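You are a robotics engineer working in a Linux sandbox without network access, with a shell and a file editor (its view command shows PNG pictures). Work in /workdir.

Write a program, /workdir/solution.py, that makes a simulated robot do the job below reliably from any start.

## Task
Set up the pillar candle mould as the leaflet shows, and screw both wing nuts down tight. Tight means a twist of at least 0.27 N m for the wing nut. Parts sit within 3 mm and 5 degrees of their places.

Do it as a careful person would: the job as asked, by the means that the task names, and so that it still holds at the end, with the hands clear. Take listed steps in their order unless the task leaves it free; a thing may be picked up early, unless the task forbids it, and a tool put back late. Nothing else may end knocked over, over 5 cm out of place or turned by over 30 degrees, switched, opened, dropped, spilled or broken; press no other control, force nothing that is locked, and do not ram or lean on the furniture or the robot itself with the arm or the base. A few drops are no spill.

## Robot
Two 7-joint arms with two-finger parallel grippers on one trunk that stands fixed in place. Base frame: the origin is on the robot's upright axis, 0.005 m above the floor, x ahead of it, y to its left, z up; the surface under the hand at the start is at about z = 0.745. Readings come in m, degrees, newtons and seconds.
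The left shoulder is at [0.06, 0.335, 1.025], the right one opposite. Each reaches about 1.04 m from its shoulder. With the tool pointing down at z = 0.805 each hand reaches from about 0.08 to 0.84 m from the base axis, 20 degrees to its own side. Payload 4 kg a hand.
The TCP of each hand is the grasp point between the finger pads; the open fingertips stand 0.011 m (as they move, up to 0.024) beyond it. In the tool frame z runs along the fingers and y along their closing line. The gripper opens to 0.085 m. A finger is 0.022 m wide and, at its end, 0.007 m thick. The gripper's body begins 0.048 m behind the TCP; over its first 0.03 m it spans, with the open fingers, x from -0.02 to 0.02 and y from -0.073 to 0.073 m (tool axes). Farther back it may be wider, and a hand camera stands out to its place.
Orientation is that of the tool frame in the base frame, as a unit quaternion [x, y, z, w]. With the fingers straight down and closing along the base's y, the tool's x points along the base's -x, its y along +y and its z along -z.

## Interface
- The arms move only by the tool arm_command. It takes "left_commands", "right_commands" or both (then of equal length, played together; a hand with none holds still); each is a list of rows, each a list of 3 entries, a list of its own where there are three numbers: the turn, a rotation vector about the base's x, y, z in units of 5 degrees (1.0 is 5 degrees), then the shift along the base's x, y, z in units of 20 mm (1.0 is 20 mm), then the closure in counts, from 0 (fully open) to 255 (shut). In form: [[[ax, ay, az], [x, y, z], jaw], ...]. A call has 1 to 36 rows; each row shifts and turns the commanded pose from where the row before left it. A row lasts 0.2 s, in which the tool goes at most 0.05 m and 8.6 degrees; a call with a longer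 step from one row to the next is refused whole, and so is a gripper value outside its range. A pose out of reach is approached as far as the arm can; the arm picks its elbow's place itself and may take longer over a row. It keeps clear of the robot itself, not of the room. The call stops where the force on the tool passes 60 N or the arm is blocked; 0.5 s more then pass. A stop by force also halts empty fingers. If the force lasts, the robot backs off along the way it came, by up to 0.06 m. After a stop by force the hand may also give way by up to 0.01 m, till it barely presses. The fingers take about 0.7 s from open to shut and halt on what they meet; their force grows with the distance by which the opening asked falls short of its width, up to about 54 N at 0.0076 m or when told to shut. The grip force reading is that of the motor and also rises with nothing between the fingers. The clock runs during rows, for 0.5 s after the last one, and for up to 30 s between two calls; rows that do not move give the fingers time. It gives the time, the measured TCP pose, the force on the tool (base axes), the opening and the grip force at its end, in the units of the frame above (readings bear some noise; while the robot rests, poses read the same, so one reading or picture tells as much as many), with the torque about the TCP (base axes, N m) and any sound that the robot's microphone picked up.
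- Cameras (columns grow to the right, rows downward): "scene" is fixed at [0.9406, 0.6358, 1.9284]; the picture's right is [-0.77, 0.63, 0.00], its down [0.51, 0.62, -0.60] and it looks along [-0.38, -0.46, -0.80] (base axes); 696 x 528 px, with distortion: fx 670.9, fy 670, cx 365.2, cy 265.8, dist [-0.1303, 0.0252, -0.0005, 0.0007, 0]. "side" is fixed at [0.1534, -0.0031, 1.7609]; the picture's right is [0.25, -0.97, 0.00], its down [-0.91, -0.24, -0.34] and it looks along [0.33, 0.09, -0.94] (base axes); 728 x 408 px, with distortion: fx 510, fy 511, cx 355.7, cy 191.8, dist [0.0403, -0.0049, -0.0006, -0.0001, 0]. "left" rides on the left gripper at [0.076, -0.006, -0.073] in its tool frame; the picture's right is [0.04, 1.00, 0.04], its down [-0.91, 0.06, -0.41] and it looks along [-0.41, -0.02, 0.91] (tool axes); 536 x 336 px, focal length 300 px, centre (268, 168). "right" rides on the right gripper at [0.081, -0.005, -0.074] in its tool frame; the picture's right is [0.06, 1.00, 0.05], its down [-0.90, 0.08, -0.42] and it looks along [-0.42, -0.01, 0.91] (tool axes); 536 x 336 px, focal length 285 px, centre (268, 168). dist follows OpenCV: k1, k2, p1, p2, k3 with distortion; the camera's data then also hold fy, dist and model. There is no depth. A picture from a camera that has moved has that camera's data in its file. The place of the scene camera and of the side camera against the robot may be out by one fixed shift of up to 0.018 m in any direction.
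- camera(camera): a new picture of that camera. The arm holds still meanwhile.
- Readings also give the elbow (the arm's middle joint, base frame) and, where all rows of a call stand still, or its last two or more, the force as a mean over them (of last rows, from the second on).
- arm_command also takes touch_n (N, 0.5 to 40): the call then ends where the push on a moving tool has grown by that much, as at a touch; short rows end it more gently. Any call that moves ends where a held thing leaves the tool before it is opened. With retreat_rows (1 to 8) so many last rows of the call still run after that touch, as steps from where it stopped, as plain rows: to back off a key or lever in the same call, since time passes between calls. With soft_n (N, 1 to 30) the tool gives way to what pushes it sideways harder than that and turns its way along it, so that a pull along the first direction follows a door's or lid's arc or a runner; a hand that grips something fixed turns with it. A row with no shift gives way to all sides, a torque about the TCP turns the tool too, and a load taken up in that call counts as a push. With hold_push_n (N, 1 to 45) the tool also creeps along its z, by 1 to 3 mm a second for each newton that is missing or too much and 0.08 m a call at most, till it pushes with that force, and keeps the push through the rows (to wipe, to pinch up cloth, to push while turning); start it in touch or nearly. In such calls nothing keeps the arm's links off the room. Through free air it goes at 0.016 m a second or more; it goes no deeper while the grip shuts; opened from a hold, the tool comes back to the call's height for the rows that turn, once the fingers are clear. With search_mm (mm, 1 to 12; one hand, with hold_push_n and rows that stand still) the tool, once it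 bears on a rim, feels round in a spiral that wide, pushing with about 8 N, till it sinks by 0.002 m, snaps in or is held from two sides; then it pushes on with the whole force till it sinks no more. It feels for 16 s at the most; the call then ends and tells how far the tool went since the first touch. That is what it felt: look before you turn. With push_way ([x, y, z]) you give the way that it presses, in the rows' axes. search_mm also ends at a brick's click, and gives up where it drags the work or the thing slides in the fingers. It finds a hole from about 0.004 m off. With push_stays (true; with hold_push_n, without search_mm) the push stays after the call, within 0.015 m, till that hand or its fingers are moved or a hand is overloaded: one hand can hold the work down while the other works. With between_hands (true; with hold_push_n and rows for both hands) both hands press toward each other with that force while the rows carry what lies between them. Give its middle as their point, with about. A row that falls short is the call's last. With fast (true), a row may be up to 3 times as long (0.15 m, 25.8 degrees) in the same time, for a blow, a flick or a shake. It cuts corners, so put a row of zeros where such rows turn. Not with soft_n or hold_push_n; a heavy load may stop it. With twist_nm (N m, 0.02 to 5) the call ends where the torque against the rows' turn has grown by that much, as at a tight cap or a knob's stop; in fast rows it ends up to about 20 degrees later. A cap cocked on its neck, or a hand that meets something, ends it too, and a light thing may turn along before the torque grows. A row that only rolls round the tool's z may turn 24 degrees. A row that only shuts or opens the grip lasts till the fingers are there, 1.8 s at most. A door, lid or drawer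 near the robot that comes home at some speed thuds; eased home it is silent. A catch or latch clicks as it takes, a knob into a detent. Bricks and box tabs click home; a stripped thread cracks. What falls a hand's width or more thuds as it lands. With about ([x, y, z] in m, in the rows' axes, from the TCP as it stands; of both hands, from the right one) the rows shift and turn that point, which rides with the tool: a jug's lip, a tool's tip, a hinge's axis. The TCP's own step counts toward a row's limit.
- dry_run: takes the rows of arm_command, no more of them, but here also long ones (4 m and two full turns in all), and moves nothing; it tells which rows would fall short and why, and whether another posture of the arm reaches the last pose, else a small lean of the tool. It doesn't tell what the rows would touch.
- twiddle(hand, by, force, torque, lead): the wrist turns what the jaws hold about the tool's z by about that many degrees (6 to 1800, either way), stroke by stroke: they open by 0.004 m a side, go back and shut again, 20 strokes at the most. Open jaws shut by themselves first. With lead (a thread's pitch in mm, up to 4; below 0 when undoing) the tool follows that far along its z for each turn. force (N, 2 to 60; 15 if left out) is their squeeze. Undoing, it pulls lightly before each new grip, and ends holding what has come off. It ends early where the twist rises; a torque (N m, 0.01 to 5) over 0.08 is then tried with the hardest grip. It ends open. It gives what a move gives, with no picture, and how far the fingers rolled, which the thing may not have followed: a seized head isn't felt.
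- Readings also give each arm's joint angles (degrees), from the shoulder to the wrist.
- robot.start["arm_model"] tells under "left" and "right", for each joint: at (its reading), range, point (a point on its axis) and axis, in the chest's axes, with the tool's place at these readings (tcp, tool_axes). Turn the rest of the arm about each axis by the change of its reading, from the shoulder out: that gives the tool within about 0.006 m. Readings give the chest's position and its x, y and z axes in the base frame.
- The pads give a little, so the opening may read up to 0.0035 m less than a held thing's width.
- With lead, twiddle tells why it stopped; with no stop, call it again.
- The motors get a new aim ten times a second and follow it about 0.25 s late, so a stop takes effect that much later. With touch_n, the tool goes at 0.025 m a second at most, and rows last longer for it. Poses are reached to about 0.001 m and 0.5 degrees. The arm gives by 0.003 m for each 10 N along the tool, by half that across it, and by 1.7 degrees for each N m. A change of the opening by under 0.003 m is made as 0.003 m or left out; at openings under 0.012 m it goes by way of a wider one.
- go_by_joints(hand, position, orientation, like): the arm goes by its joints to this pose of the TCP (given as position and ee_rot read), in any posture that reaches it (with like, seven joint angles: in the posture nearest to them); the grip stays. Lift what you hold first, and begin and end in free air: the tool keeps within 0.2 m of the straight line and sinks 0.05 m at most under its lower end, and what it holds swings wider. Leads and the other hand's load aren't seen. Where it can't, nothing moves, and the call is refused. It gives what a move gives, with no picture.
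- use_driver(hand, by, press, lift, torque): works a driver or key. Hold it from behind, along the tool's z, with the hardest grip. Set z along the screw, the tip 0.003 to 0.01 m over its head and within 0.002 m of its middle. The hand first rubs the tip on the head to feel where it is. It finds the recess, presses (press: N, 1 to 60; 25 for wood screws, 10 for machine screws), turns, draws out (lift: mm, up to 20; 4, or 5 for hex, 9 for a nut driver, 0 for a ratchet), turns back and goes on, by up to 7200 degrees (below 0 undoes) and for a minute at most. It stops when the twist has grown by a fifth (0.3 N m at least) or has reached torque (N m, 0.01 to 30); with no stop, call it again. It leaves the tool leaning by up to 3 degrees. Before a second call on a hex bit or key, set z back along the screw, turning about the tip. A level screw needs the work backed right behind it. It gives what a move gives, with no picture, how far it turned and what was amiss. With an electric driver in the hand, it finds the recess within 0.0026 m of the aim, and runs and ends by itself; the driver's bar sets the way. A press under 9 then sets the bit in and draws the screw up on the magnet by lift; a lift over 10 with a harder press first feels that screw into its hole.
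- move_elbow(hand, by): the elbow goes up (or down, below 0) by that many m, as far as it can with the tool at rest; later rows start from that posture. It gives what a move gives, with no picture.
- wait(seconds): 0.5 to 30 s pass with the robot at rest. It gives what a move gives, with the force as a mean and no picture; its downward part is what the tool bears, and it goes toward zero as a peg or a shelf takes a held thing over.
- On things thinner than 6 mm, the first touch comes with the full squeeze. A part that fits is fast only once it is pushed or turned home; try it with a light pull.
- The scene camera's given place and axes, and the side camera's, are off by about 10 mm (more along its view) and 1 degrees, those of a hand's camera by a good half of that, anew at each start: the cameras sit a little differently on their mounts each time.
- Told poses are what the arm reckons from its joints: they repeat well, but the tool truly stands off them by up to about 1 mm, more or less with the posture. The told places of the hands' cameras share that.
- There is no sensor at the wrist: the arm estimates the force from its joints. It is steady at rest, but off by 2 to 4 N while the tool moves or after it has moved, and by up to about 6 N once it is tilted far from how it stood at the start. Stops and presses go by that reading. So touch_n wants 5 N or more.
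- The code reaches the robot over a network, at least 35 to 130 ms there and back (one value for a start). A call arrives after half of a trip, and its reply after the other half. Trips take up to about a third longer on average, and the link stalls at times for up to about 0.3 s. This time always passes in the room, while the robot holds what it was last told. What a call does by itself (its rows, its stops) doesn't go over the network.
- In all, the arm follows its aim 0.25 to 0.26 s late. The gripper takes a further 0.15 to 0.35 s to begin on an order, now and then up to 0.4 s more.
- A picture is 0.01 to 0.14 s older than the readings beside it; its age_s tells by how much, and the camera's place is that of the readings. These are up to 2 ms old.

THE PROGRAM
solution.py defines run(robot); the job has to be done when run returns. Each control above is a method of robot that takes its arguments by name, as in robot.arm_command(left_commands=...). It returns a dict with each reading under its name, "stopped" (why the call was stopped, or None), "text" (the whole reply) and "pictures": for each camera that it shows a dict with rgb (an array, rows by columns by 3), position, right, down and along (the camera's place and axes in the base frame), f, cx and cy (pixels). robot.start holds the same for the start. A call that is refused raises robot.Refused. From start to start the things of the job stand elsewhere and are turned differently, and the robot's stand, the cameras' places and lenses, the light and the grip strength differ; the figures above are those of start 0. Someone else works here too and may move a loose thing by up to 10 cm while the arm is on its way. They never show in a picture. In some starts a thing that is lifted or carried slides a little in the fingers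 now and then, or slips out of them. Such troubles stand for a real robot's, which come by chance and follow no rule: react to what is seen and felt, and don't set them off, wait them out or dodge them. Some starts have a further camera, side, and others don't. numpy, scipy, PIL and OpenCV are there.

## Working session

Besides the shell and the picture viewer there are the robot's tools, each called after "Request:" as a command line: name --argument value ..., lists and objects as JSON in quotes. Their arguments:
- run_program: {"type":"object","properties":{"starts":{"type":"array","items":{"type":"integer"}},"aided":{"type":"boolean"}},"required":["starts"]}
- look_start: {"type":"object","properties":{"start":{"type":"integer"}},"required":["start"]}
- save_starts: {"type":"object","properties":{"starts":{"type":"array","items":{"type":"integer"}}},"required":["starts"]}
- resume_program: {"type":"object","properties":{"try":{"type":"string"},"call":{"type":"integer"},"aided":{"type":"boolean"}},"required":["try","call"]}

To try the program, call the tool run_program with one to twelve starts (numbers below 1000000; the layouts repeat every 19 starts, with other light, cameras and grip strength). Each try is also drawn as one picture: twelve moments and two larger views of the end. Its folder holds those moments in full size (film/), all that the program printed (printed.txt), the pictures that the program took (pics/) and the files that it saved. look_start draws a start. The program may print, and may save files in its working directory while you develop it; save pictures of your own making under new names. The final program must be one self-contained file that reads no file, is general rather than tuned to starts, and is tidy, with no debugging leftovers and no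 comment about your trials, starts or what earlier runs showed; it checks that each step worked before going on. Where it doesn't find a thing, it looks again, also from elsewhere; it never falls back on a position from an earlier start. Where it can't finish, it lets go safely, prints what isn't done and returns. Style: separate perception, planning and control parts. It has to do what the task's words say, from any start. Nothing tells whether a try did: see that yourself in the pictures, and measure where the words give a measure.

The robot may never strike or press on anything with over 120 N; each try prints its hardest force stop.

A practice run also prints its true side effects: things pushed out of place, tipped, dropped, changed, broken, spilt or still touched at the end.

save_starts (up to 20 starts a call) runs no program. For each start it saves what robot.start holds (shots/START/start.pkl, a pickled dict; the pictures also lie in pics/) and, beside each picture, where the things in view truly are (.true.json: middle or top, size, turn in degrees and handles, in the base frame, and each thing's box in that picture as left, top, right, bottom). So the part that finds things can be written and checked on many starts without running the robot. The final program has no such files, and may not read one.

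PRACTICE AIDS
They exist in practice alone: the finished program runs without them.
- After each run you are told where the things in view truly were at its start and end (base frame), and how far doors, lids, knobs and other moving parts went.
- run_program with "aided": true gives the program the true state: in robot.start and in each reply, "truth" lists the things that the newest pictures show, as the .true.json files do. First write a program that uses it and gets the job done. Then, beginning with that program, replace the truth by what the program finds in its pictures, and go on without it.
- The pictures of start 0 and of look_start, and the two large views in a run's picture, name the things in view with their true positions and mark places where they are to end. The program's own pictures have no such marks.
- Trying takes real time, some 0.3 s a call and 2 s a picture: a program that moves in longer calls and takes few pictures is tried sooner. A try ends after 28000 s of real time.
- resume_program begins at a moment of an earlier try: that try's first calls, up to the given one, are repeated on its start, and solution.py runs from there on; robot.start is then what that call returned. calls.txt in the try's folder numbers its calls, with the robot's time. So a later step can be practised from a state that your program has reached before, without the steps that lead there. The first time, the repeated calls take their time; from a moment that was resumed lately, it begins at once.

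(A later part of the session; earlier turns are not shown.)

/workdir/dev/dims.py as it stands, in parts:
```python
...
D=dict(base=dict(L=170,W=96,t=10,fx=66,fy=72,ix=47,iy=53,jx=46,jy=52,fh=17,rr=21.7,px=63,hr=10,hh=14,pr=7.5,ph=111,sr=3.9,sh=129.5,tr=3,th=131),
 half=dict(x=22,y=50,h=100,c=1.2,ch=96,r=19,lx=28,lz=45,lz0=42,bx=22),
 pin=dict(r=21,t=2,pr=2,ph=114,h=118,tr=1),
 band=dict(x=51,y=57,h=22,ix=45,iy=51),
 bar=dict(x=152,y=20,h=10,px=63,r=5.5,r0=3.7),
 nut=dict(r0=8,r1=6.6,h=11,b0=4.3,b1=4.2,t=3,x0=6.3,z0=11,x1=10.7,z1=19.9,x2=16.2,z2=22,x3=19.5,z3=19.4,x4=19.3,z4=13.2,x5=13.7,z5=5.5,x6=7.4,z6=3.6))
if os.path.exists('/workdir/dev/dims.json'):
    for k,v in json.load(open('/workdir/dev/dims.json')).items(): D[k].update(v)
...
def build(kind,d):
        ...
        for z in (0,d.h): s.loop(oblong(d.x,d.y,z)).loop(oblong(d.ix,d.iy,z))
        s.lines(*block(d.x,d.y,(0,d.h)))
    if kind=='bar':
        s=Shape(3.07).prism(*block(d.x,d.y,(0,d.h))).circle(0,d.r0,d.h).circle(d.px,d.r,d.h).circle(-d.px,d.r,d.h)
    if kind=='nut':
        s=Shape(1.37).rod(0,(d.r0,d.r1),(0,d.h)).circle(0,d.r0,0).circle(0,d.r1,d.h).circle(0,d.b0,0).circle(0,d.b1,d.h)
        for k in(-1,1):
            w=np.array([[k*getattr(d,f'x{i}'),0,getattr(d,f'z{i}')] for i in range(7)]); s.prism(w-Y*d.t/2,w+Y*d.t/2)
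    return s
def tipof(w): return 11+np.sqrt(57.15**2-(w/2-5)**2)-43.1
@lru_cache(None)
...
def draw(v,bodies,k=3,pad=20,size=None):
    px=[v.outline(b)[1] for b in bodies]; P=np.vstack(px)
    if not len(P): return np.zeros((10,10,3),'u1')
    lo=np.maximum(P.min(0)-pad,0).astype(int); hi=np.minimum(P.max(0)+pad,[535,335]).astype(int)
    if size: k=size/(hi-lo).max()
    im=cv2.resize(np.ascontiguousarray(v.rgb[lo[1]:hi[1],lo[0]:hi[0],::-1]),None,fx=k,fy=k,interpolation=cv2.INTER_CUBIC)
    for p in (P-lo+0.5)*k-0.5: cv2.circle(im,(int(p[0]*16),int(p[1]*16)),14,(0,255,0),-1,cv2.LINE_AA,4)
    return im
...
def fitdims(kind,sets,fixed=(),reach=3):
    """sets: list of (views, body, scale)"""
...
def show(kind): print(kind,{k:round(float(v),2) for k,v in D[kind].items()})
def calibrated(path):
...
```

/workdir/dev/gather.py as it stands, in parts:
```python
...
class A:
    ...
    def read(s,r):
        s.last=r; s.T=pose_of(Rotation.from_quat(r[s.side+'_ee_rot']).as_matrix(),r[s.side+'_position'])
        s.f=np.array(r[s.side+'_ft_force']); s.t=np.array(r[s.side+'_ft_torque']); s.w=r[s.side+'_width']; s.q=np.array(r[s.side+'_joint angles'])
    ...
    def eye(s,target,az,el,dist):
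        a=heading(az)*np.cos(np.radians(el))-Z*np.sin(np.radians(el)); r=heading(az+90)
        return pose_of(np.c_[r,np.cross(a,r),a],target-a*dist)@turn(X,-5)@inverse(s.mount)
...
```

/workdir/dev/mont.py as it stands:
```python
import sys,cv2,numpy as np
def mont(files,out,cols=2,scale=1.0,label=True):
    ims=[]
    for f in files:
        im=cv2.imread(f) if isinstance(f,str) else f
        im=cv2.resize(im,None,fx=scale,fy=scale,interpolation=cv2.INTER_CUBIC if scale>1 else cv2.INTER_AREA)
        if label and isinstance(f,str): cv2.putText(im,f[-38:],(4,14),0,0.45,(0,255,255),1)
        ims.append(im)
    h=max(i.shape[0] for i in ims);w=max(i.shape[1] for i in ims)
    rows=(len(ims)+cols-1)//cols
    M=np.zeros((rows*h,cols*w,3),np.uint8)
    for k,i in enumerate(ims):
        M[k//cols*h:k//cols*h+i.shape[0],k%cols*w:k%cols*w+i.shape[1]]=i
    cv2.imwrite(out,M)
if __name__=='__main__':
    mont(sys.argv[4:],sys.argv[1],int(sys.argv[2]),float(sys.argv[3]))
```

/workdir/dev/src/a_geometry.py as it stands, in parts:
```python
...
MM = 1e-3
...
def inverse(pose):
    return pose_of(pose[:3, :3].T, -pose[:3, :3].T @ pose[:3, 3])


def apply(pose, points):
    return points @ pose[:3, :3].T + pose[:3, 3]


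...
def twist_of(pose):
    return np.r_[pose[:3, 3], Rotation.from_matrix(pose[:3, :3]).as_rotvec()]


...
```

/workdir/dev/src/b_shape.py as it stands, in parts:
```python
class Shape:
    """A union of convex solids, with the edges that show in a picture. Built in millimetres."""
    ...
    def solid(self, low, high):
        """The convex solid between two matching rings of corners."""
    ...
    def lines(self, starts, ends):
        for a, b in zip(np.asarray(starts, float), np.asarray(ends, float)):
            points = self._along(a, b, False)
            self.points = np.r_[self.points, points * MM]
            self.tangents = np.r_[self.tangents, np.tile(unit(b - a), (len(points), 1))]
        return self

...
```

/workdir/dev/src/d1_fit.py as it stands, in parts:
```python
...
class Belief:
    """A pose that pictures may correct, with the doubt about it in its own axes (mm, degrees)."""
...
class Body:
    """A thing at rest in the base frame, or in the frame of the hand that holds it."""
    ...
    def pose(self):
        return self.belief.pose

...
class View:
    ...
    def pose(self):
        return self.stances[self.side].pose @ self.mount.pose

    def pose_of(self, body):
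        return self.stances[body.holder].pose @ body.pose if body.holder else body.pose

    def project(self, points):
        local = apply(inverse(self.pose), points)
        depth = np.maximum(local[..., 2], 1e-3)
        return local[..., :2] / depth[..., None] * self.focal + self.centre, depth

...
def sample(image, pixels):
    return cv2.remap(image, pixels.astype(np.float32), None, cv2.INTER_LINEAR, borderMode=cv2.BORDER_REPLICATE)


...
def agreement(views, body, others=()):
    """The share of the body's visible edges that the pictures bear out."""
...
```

View /workdir/view/a.png

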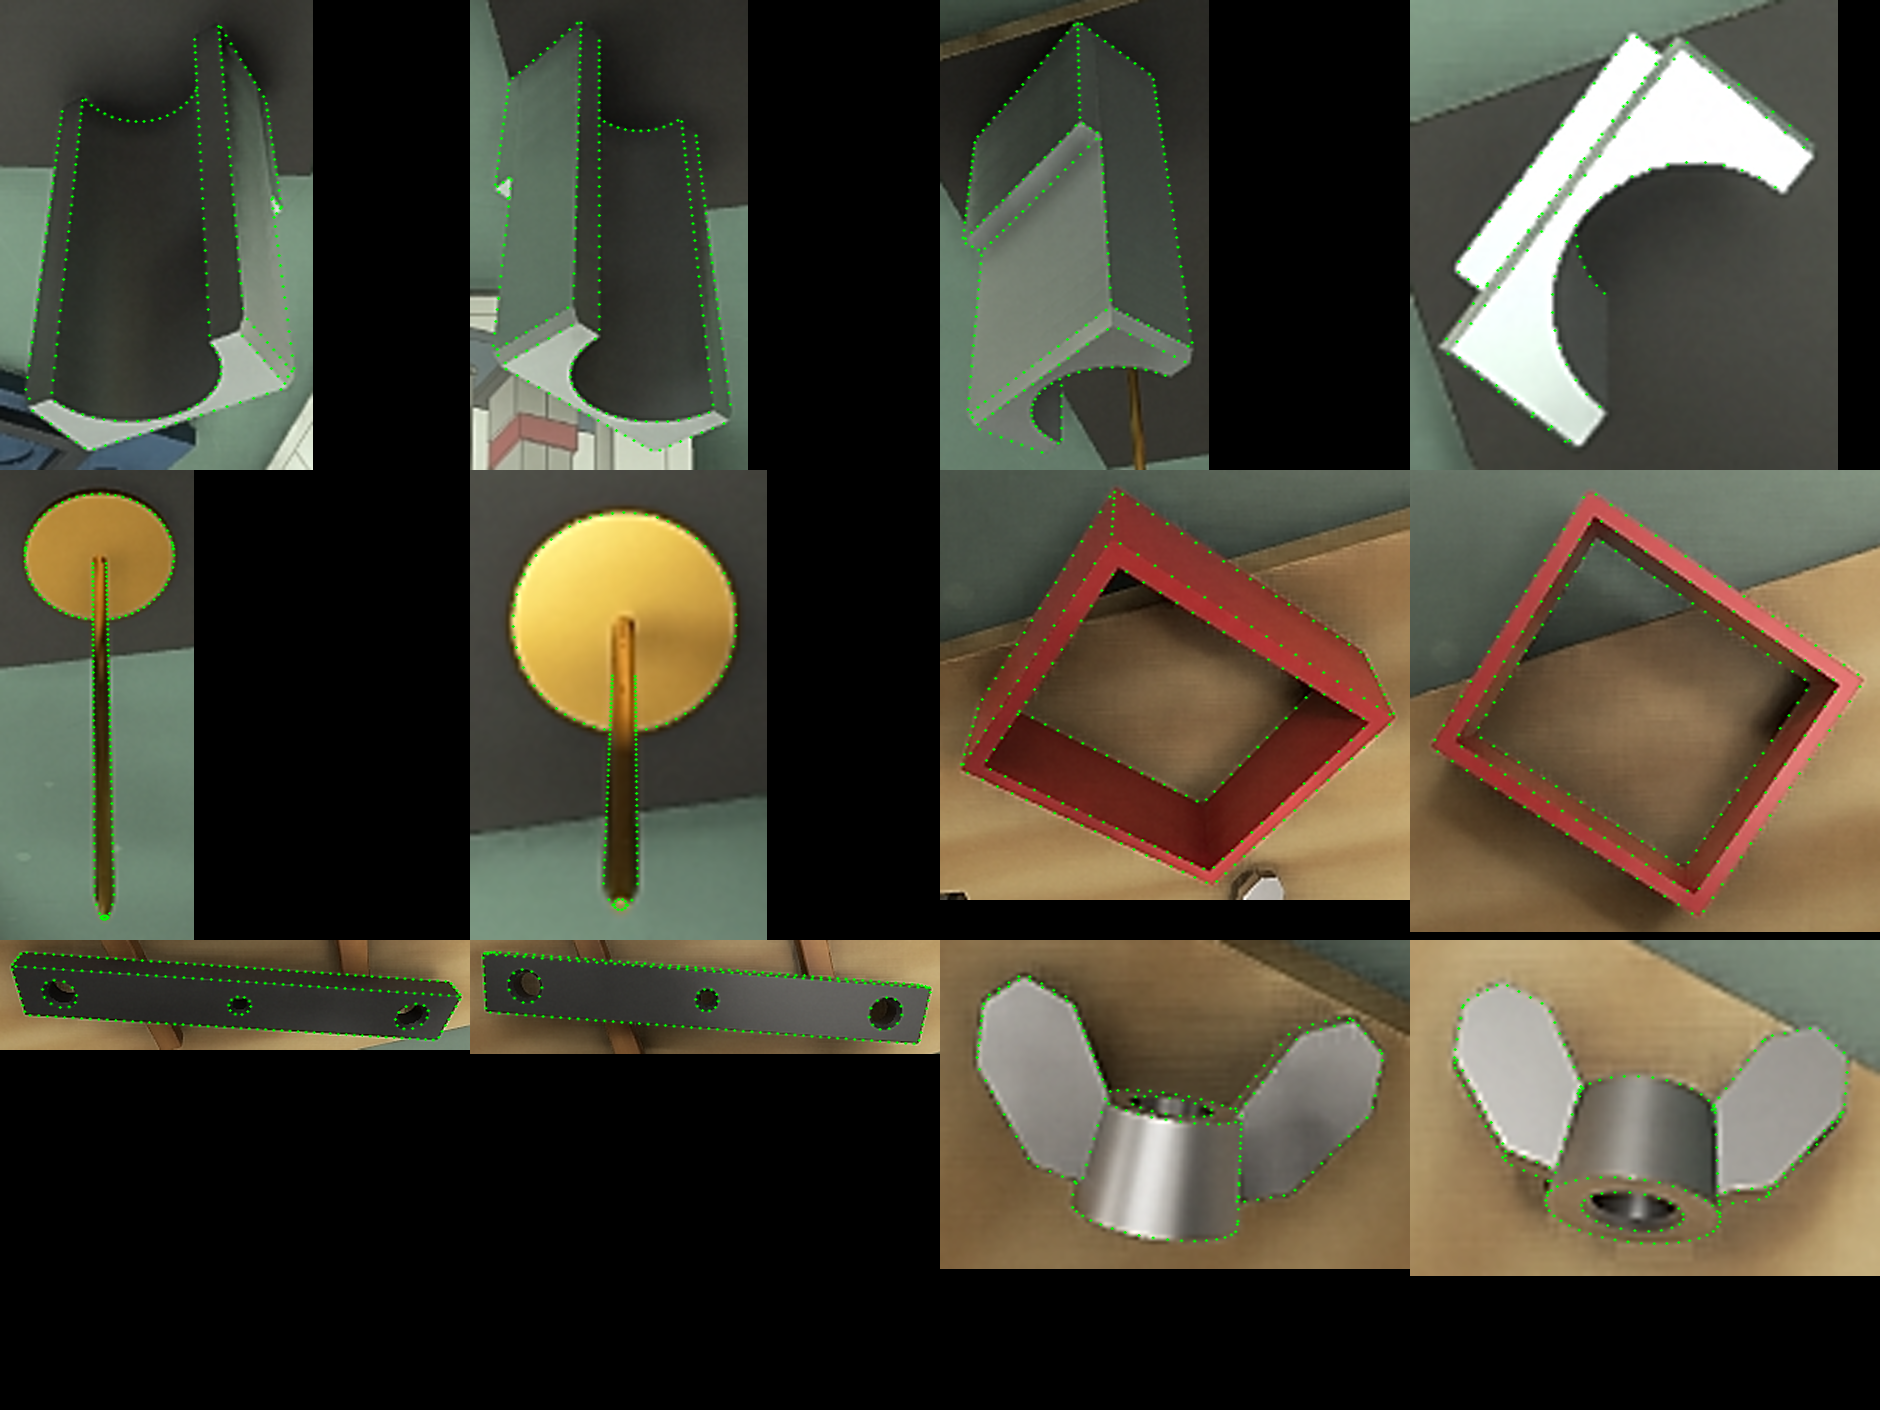

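```bash
cd /workdir; export OMP_NUM_THREADS=1 OPENBLAS_NUM_THREADS=1; python3 - <<'E'
s=open('dev/dims.py').read()
s=s.replace("    return s\ndef tipof","""    if kind=='pads':
        s=Shape(1.57)
        for k in(-1,1):
            o=np.array([[-d.x,0,d.z0],[-d.x,0,d.z1-d.cz],[-d.x+d.cx,0,d.z1],[d.x-d.cx,0,d.z1],[d.x,0,d.z1-d.cz],[d.x,0,d.z0]])
            a,b=o+Y*k*d.y0,o+Y*k*d.y1
            s.solid(a,b).lines(a[:-1],a[1:]).lines(b[3:5],b[4:6]).lines(a[[3,5]],b[[3,5]])
    return s
def tipof""").replace(" bar=dict("," pads=dict(x=11,z0=-26.5,z1=11,cz=2,cx=2,y0=42.5,y1=50),\n bar=dict(")
open('dev/dims.py','w').write(s)
E
cat > /tmp/t.py <<'E'
exec(open('/workdir/dev/dims.py').read())
D['base'].update(t=12,fh=19.8,ph=112.1,th=131.2,sh=130,hh=17)
R=[calibrated(f'runs/006_start{s}/log.pkl') for s in (27,23)]
for r in R: fit([(v,r.b) for v in r.V],r.free,reaches=(2,2))
sets=[]
for r in R:
    for h in r.mounts:
        V=[v for v in r.views if v.side==h and v.tag!='finger' and v.width>0.084][:14]
        sets.append((V,Body('pads',build('pads',D['pads']),Belief(np.eye(4),0.3,0.1),h),1))
# dims in the tool frame
for V,b,_ in sets:
    for v in V: v.keep=v.stances[v.side]; v.stances[v.side]=Belief(np.eye(4))
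for it in range(8): fitdims('pads',sets,reach=[6,4,3,2,2,2,2,2][it])
show('pads')
for V,b,_ in sets: e=twist_of(b.pose); print(e[:3]*1000,np.degrees(e[3:]),agreement(V,b),np.mean([v.width for v in V]))
ims=[draw(V[1],[b],size=1000,pad=8) for V,b,_ in sets]
for V,b,_ in sets:
    for v in V: v.stances[v.side]=v.keep
json.dump(D,open('dev/dims.json','w'))
r=R[0]
# gripper seen from the side: rectify on the plane through its axis
for v,ax in zip([v for v in r.views if v.tag=='hand'][:4],(X,Y,Y,X)):
    rp=v.log['reply']; T=pose_of(Rotation.from_quat(rp['right_ee_rot']).as_matrix(),rp['right_position'])
    a=np.arange(-125,125,.5);z=np.arange(-200,40,.5)
    P=apply(T,(a[None,:,None]*ax+z[:,None,None]*Z)*MM); im=sample(np.ascontiguousarray(v.rgb[...,::-1]),v.project(P)[0]); im=(255*(im/255.)**.55).astype('u1')
    for t in range(-120,121,20): cv2.line(im,((t+125)*2,0),((t+125)*2,600),(0,160,160)); cv2.putText(im,str(t),((t+125)*2-12,475),0,.35,(0,0,255))
    for t in range(-200,40,20): cv2.line(im,(0,(t+200)*2),(600,(t+200)*2),(0,160,160)); cv2.putText(im,str(t),(0,(t+200)*2),0,.35,(0,0,255))
    ims.append(im); print(apply(inverse(T),v.pose[:3,3]))
ims=ims[:4]+[np.hstack(ims[4:6]),np.hstack(ims[6:])]
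mont(ims,'view/a.png',2)
E
time python3 /tmp/t.py
```

```text
pads {'x': 10.98, 'z0': -26.42, 'z1': 11.11, 'cz': 3.2, 'cx': 2.66, 'y0': 42.79, 'y1': 49.44}
[-0.31 -0.23  0.36] [ 0.07 -0.13  0.11] 0.8952200221326116 0.08497142857142857
[0.13 0.   0.74] [ 0.02 -0.09  0.12] 0.9064961307402555 0.08519999999999997
[ 0.28  0.01 -0.27] [ 0.01 -0.07 -0.04] 0.8648408756007407 0.08499285714285713
[ 0.02  0.19 -0.65] [-0.   -0.09 -0.14] 0.8580087274349282 0.08503571428571428
[ 0.11  0.32 -0.13]
[-0.32  0.11 -0.13]
[-0.32  0.12 -0.13]
[-0.11 -0.32 -0.13]
real	0m5.259s
user	0m4.839s
sys	0m0.314s
```

View /workdir/view/a.png

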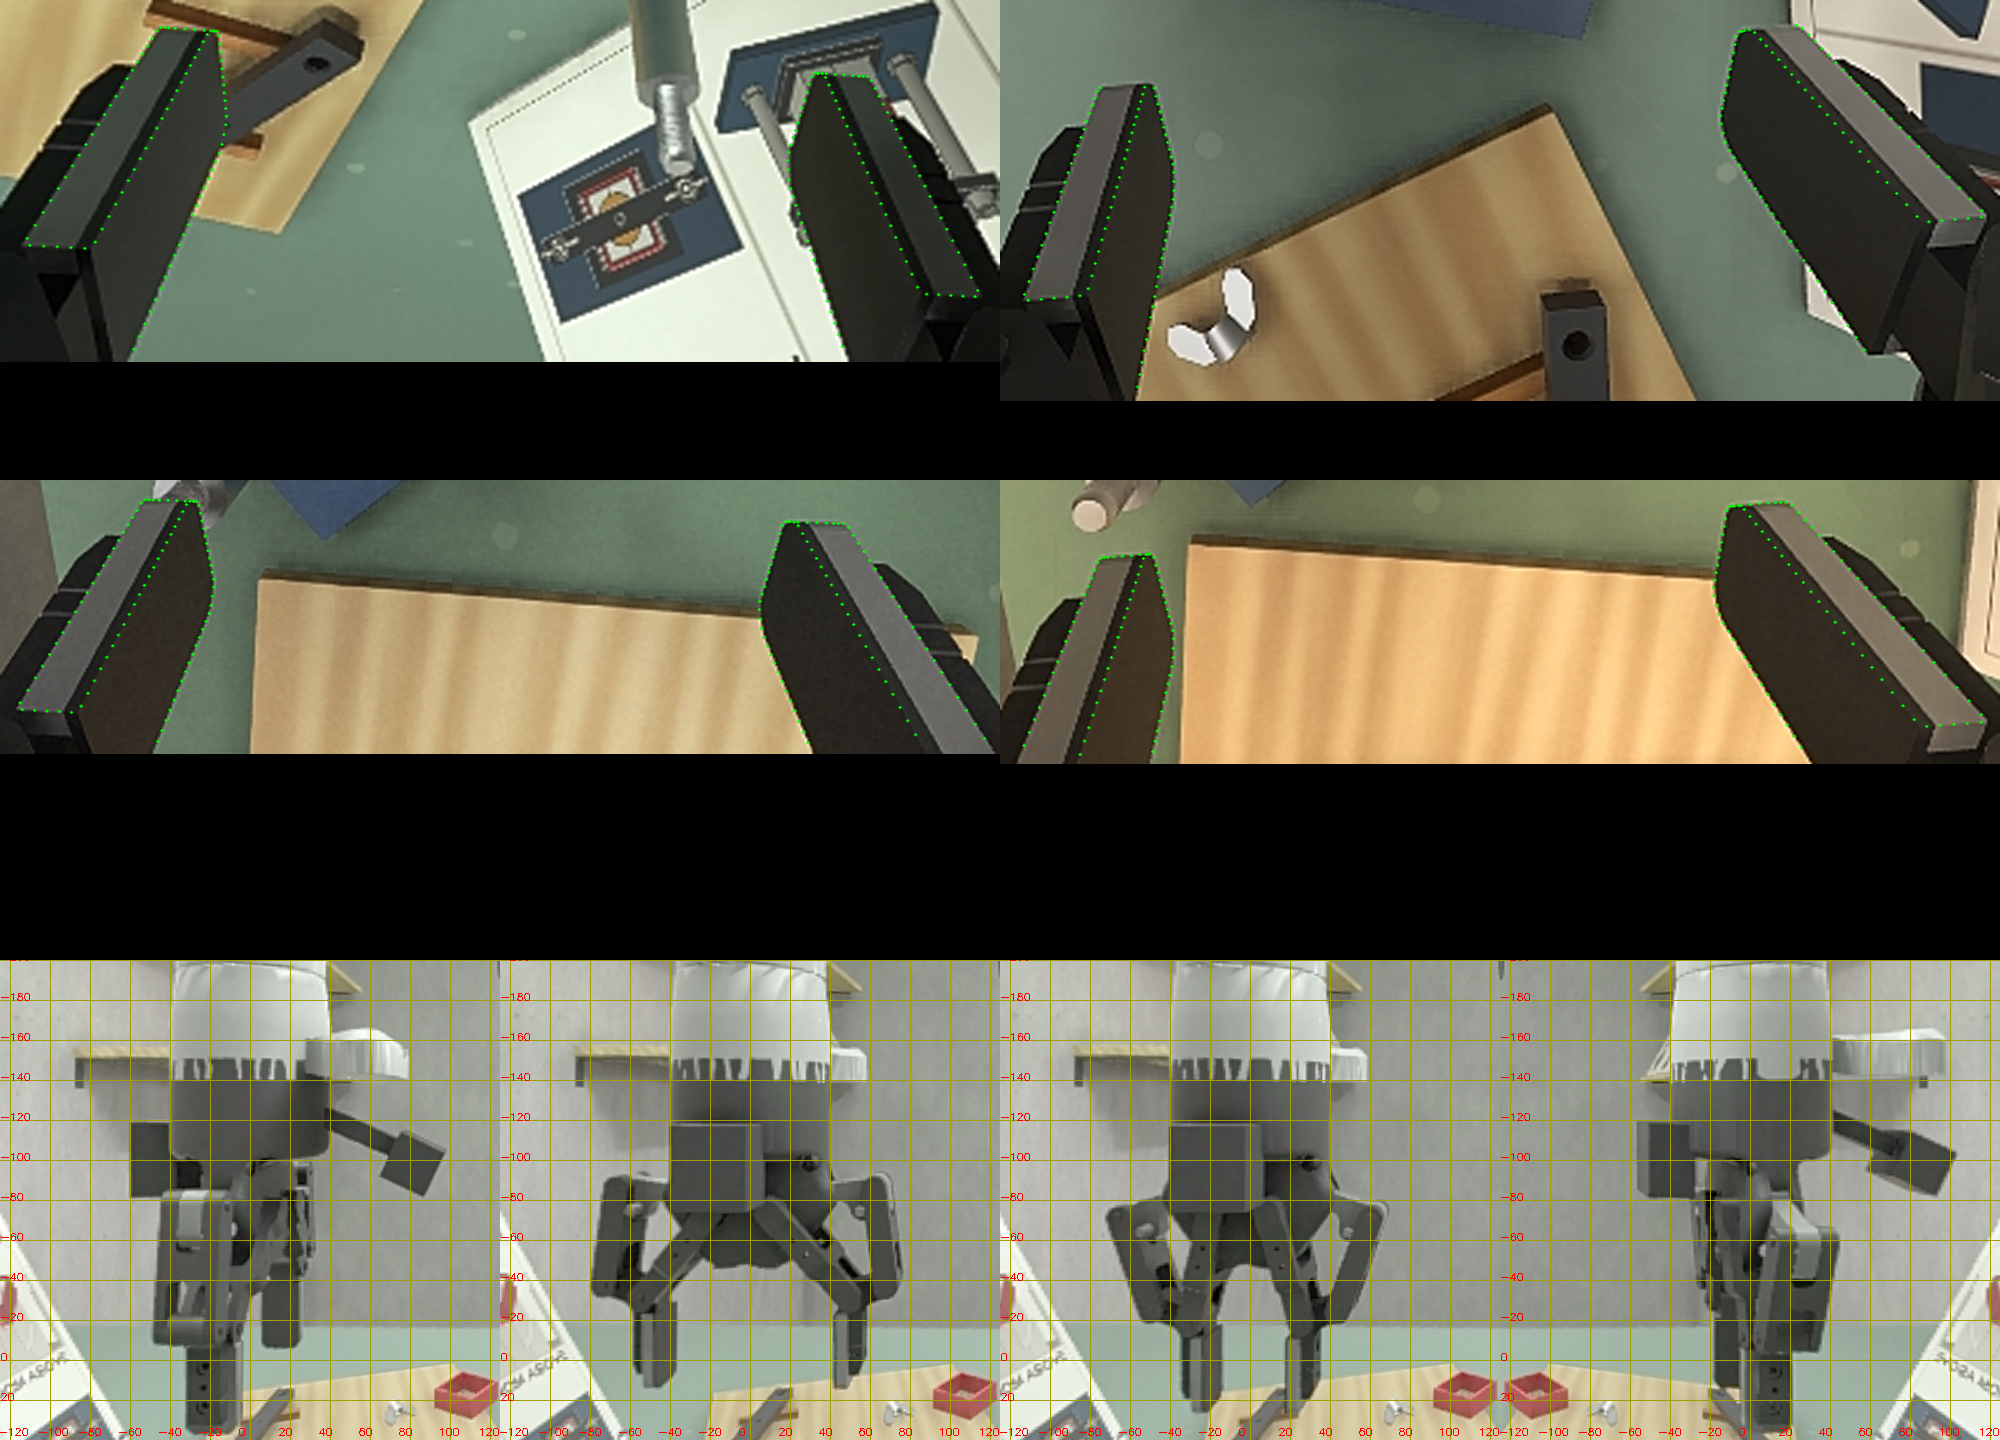

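```bash
cd /workdir && ls . dev dev/src runs && cat dev/src/a_geometry.py dev/src/b_shape.py
```

```text
.:
dev
pics
runs
shots
solution.py
start0
view

dev:
dims.json
dims.py
gather.py
lib0.py
mont.py
ortho.py
src
truth.py

dev/src:
a_geometry.py
b_shape.py
d1_fit.py
e_kinematics.py

runs:
003_start12
004_start14
005_start23
005_start27
006_start23
006_start27
import itertools
from dataclasses import dataclass, field
from functools import cached_property, lru_cache

import cv2
import numpy as np
from scipy import ndimage
from scipy.spatial import ConvexHull, cKDTree
from scipy.spatial.transform import Rotation

cv2.setNumThreads(1)

MM = 1e-3
X, Y, Z = np.eye(3)


class Trouble(Exception):
    """A step did not work out."""


# ======================================================================
# Geometry: poses are 4 x 4 matrices, lengths metres, angles degrees
# ======================================================================

def unit(v):
    return v / (np.linalg.norm(v, axis=-1, keepdims=True) + 1e-12)


def pose_of(axes=np.eye(3), origin=(0, 0, 0)):
    pose = np.eye(4)
    pose[:3, :3], pose[:3, 3] = axes, origin
    return pose


def shift(by):
    return pose_of(origin=by)


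def turn(axis, degrees):
    return pose_of(cv2.Rodrigues(np.asarray(axis, float) * np.radians(degrees))[0])


def inverse(pose):
    return pose_of(pose[:3, :3].T, -pose[:3, :3].T @ pose[:3, 3])


def apply(pose, points):
    return points @ pose[:3, :3].T + pose[:3, 3]


def nudge(twist):
    """The pose for three shifts and a rotation vector in radians."""
    return pose_of(cv2.Rodrigues(np.asarray(twist[3:], float))[0], twist[:3])


def twist_of(pose):
    return np.r_[pose[:3, 3], Rotation.from_matrix(pose[:3, :3]).as_rotvec()]


def apart(a, b):
    """Distance and angle between two poses."""
    twist = twist_of(inverse(a) @ b)
    return np.linalg.norm(twist[:3]), np.degrees(np.linalg.norm(twist[3:]))


def angle_between(u, v):
    return np.degrees(np.arccos(np.clip(unit(u) @ unit(v), -1, 1)))


def tilt_of(pose):
    return angle_between(pose[:3, 2], Z)


def swing(u, v):
    """The shortest turn that takes direction u to direction v."""
    axis = np.cross(u, v)
    if np.linalg.norm(axis) < 1e-9:
        axis = np.cross(u, Y if abs(unit(u)[1]) < 0.9 else X)
    return turn(unit(axis), angle_between(u, v))


def about(point, rotation):
    return shift(point) @ rotation @ shift(-point)


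def heading(degrees):
    return np.array([np.cos(np.radians(degrees)), np.sin(np.radians(degrees)), 0])


class Shape:
    """A union of convex solids, with the edges that show in a picture. Built in millimetres."""

    def __init__(self, step):
        self.step = step
        self.planes, self.starts = np.zeros((0, 4)), []
        self.skin = np.zeros((0, 3))
        self.points, self.tangents = np.zeros((0, 3)), np.zeros((0, 3))
        self.rods = np.zeros((0, 5))

    def _along(self, a, b, ends):
        count = max(1, int(np.ceil(np.linalg.norm(b - a) / self.step - 0.01)))
        at = np.linspace(0, 1, count + 1) if ends else (np.arange(count) + 0.5) / count
        return a + at[:, None] * (b - a)

    def solid(self, low, high):
        """The convex solid between two matching rings of corners."""
        planes = ConvexHull(np.r_[low, high]).equations
        planes = planes[np.unique(planes.round(4) + 0.0, axis=0, return_index=True)[1]]
        self.starts.append(len(self.planes))
        self.planes = np.r_[self.planes, planes * [1, 1, 1, MM]]
        for first, second in ((low, np.roll(low, 1, 0)), (high, np.roll(high, 1, 0)), (low, high)):
            self.skin = np.vstack([self.skin] + [self._along(a, b, True)[1:] * MM for a, b in zip(first, second)])
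        return self

    def lines(self, starts, ends):
        for a, b in zip(np.asarray(starts, float), np.asarray(ends, float)):
            points = self._along(a, b, False)
            self.points = np.r_[self.points, points * MM]
            self.tangents = np.r_[self.tangents, np.tile(unit(b - a), (len(points), 1))]
        return self

    def loop(self, corners):
        return self.lines(corners, np.roll(corners, 1, 0))

    def prism(self, low, high):
        return self.solid(low, high).loop(low).loop(high).lines(low, high)

    def circle(self, x, radius, z):
        points = ring(radius, 0, max(10, int(2 * np.pi * radius / self.step)))
        self.tangents = np.r_[self.tangents, unit(np.cross(Z, points))]
        self.points = np.r_[self.points, (points + [x, 0, z]) * MM]
        return self

    def rod(self, x, radii, heights):
        """An upright cylinder or cone, whose outline depends on the view."""
        low, high = np.c_[[x, x], [0, 0], heights, radii].astype(float)
        places = self._along(low, high, False) * MM
        slope = (radii[1] - radii[0]) / (heights[1] - heights[0])
        self.rods = np.r_[self.rods, np.c_[places, np.full(len(places), slope)]]
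        return self.solid(*(ring(r, z, 12) + X * x for r, z in zip(radii, heights)))

    def scaled(self, factor):
        other = Shape(self.step)
        other.planes, other.starts = self.planes * [1, 1, 1, factor], self.starts
        other.skin, other.points, other.tangents = self.skin * factor, self.points * factor, self.tangents
        other.rods = self.rods * ([factor] * 4 + [1])
        return other

    @cached_property
    def bounds(self):
        return np.array([self.skin.min(axis=0), self.skin.max(axis=0)])

    @property
    def middle(self):
        return self.bounds.mean(axis=0)

    @property
    def radius(self):
        return np.linalg.norm(self.bounds[1] - self.middle)

    def distance(self, points, cap):
        """The least distance of the points from the shape, at most cap; below 0 inside it."""
        near = points[((points > self.bounds[0] - cap) & (points < self.bounds[1] + cap)).all(axis=1)]
        if not len(near):
            return cap
        heights = near @ self.planes[:, :3].T + self.planes[:, 3]
        return min(cap, np.maximum.reduceat(heights, self.starts, axis=1).min())

    def hides(self, eye, points, grown):
        """Which points the shape, grown by so much, hides from the eye."""
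        rays = points - eye
        hidden = np.linalg.norm(np.cross(unit(rays), self.middle - eye), axis=1) < self.radius + abs(grown)
        if hidden.any():
            rates = rays[hidden] @ self.planes[:, :3].T + 1e-12
            meets = (grown - self.planes[:, 3] - self.planes[:, :3] @ eye) / rates
            enters = np.maximum.reduceat(np.where(rates < 0, meets, 0), self.starts, axis=1)
            leaves = np.minimum.reduceat(np.where(rates > 0, meets, 1), self.starts, axis=1)
            hidden[hidden] = (enters < leaves).any(axis=1)
        return hidden

    def edges_from(self, eye):
        """Points and directions of the edges that show from the eye."""
        points, tangents = [self.points], [self.tangents]
        axis, radius, slope = self.rods[:, :3], self.rods[:, 3:4], self.rods[:, 4:]
        level = (eye - axis) * [1, 1, 0]
        cos = (radius + slope * (eye[2] - axis[:, 2:])) / (np.linalg.norm(level, axis=1, keepdims=True) + 1e-9)
        shown = abs(cos[:, 0]) < 0.95
        for sign in (-1, 1):
            out = unit(level) * cos + sign * np.cross(Z, unit(level)) * np.sqrt(np.clip(1 - cos ** 2, 0, 1))
            points.append((axis + radius * out)[shown])
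            tangents.append(unit(Z + slope * out)[shown])
        points, tangents = np.vstack(points), np.vstack(tangents)
        shown = ~self.hides(eye, points, -0.08 * MM)
        return points[shown], tangents[shown]


def ring(radius, z, count, start=0.0):
    return np.array([heading(start + 360 * i / count) * radius + Z * z for i in range(count)])


def oblong(xs, ys, z):
    """The corners of a level rectangle; a single number stands for a span about 0."""
    (x0, x1), (y0, y1) = ((-v / 2, v / 2) if np.isscalar(v) else v for v in (xs, ys))
    return np.array([[x0, y0, z], [x1, y0, z], [x1, y1, z], [x0, y1, z]], float)


def block(xs, ys, zs):
    return oblong(xs, ys, zs[0]), oblong(xs, ys, zs[1])
```

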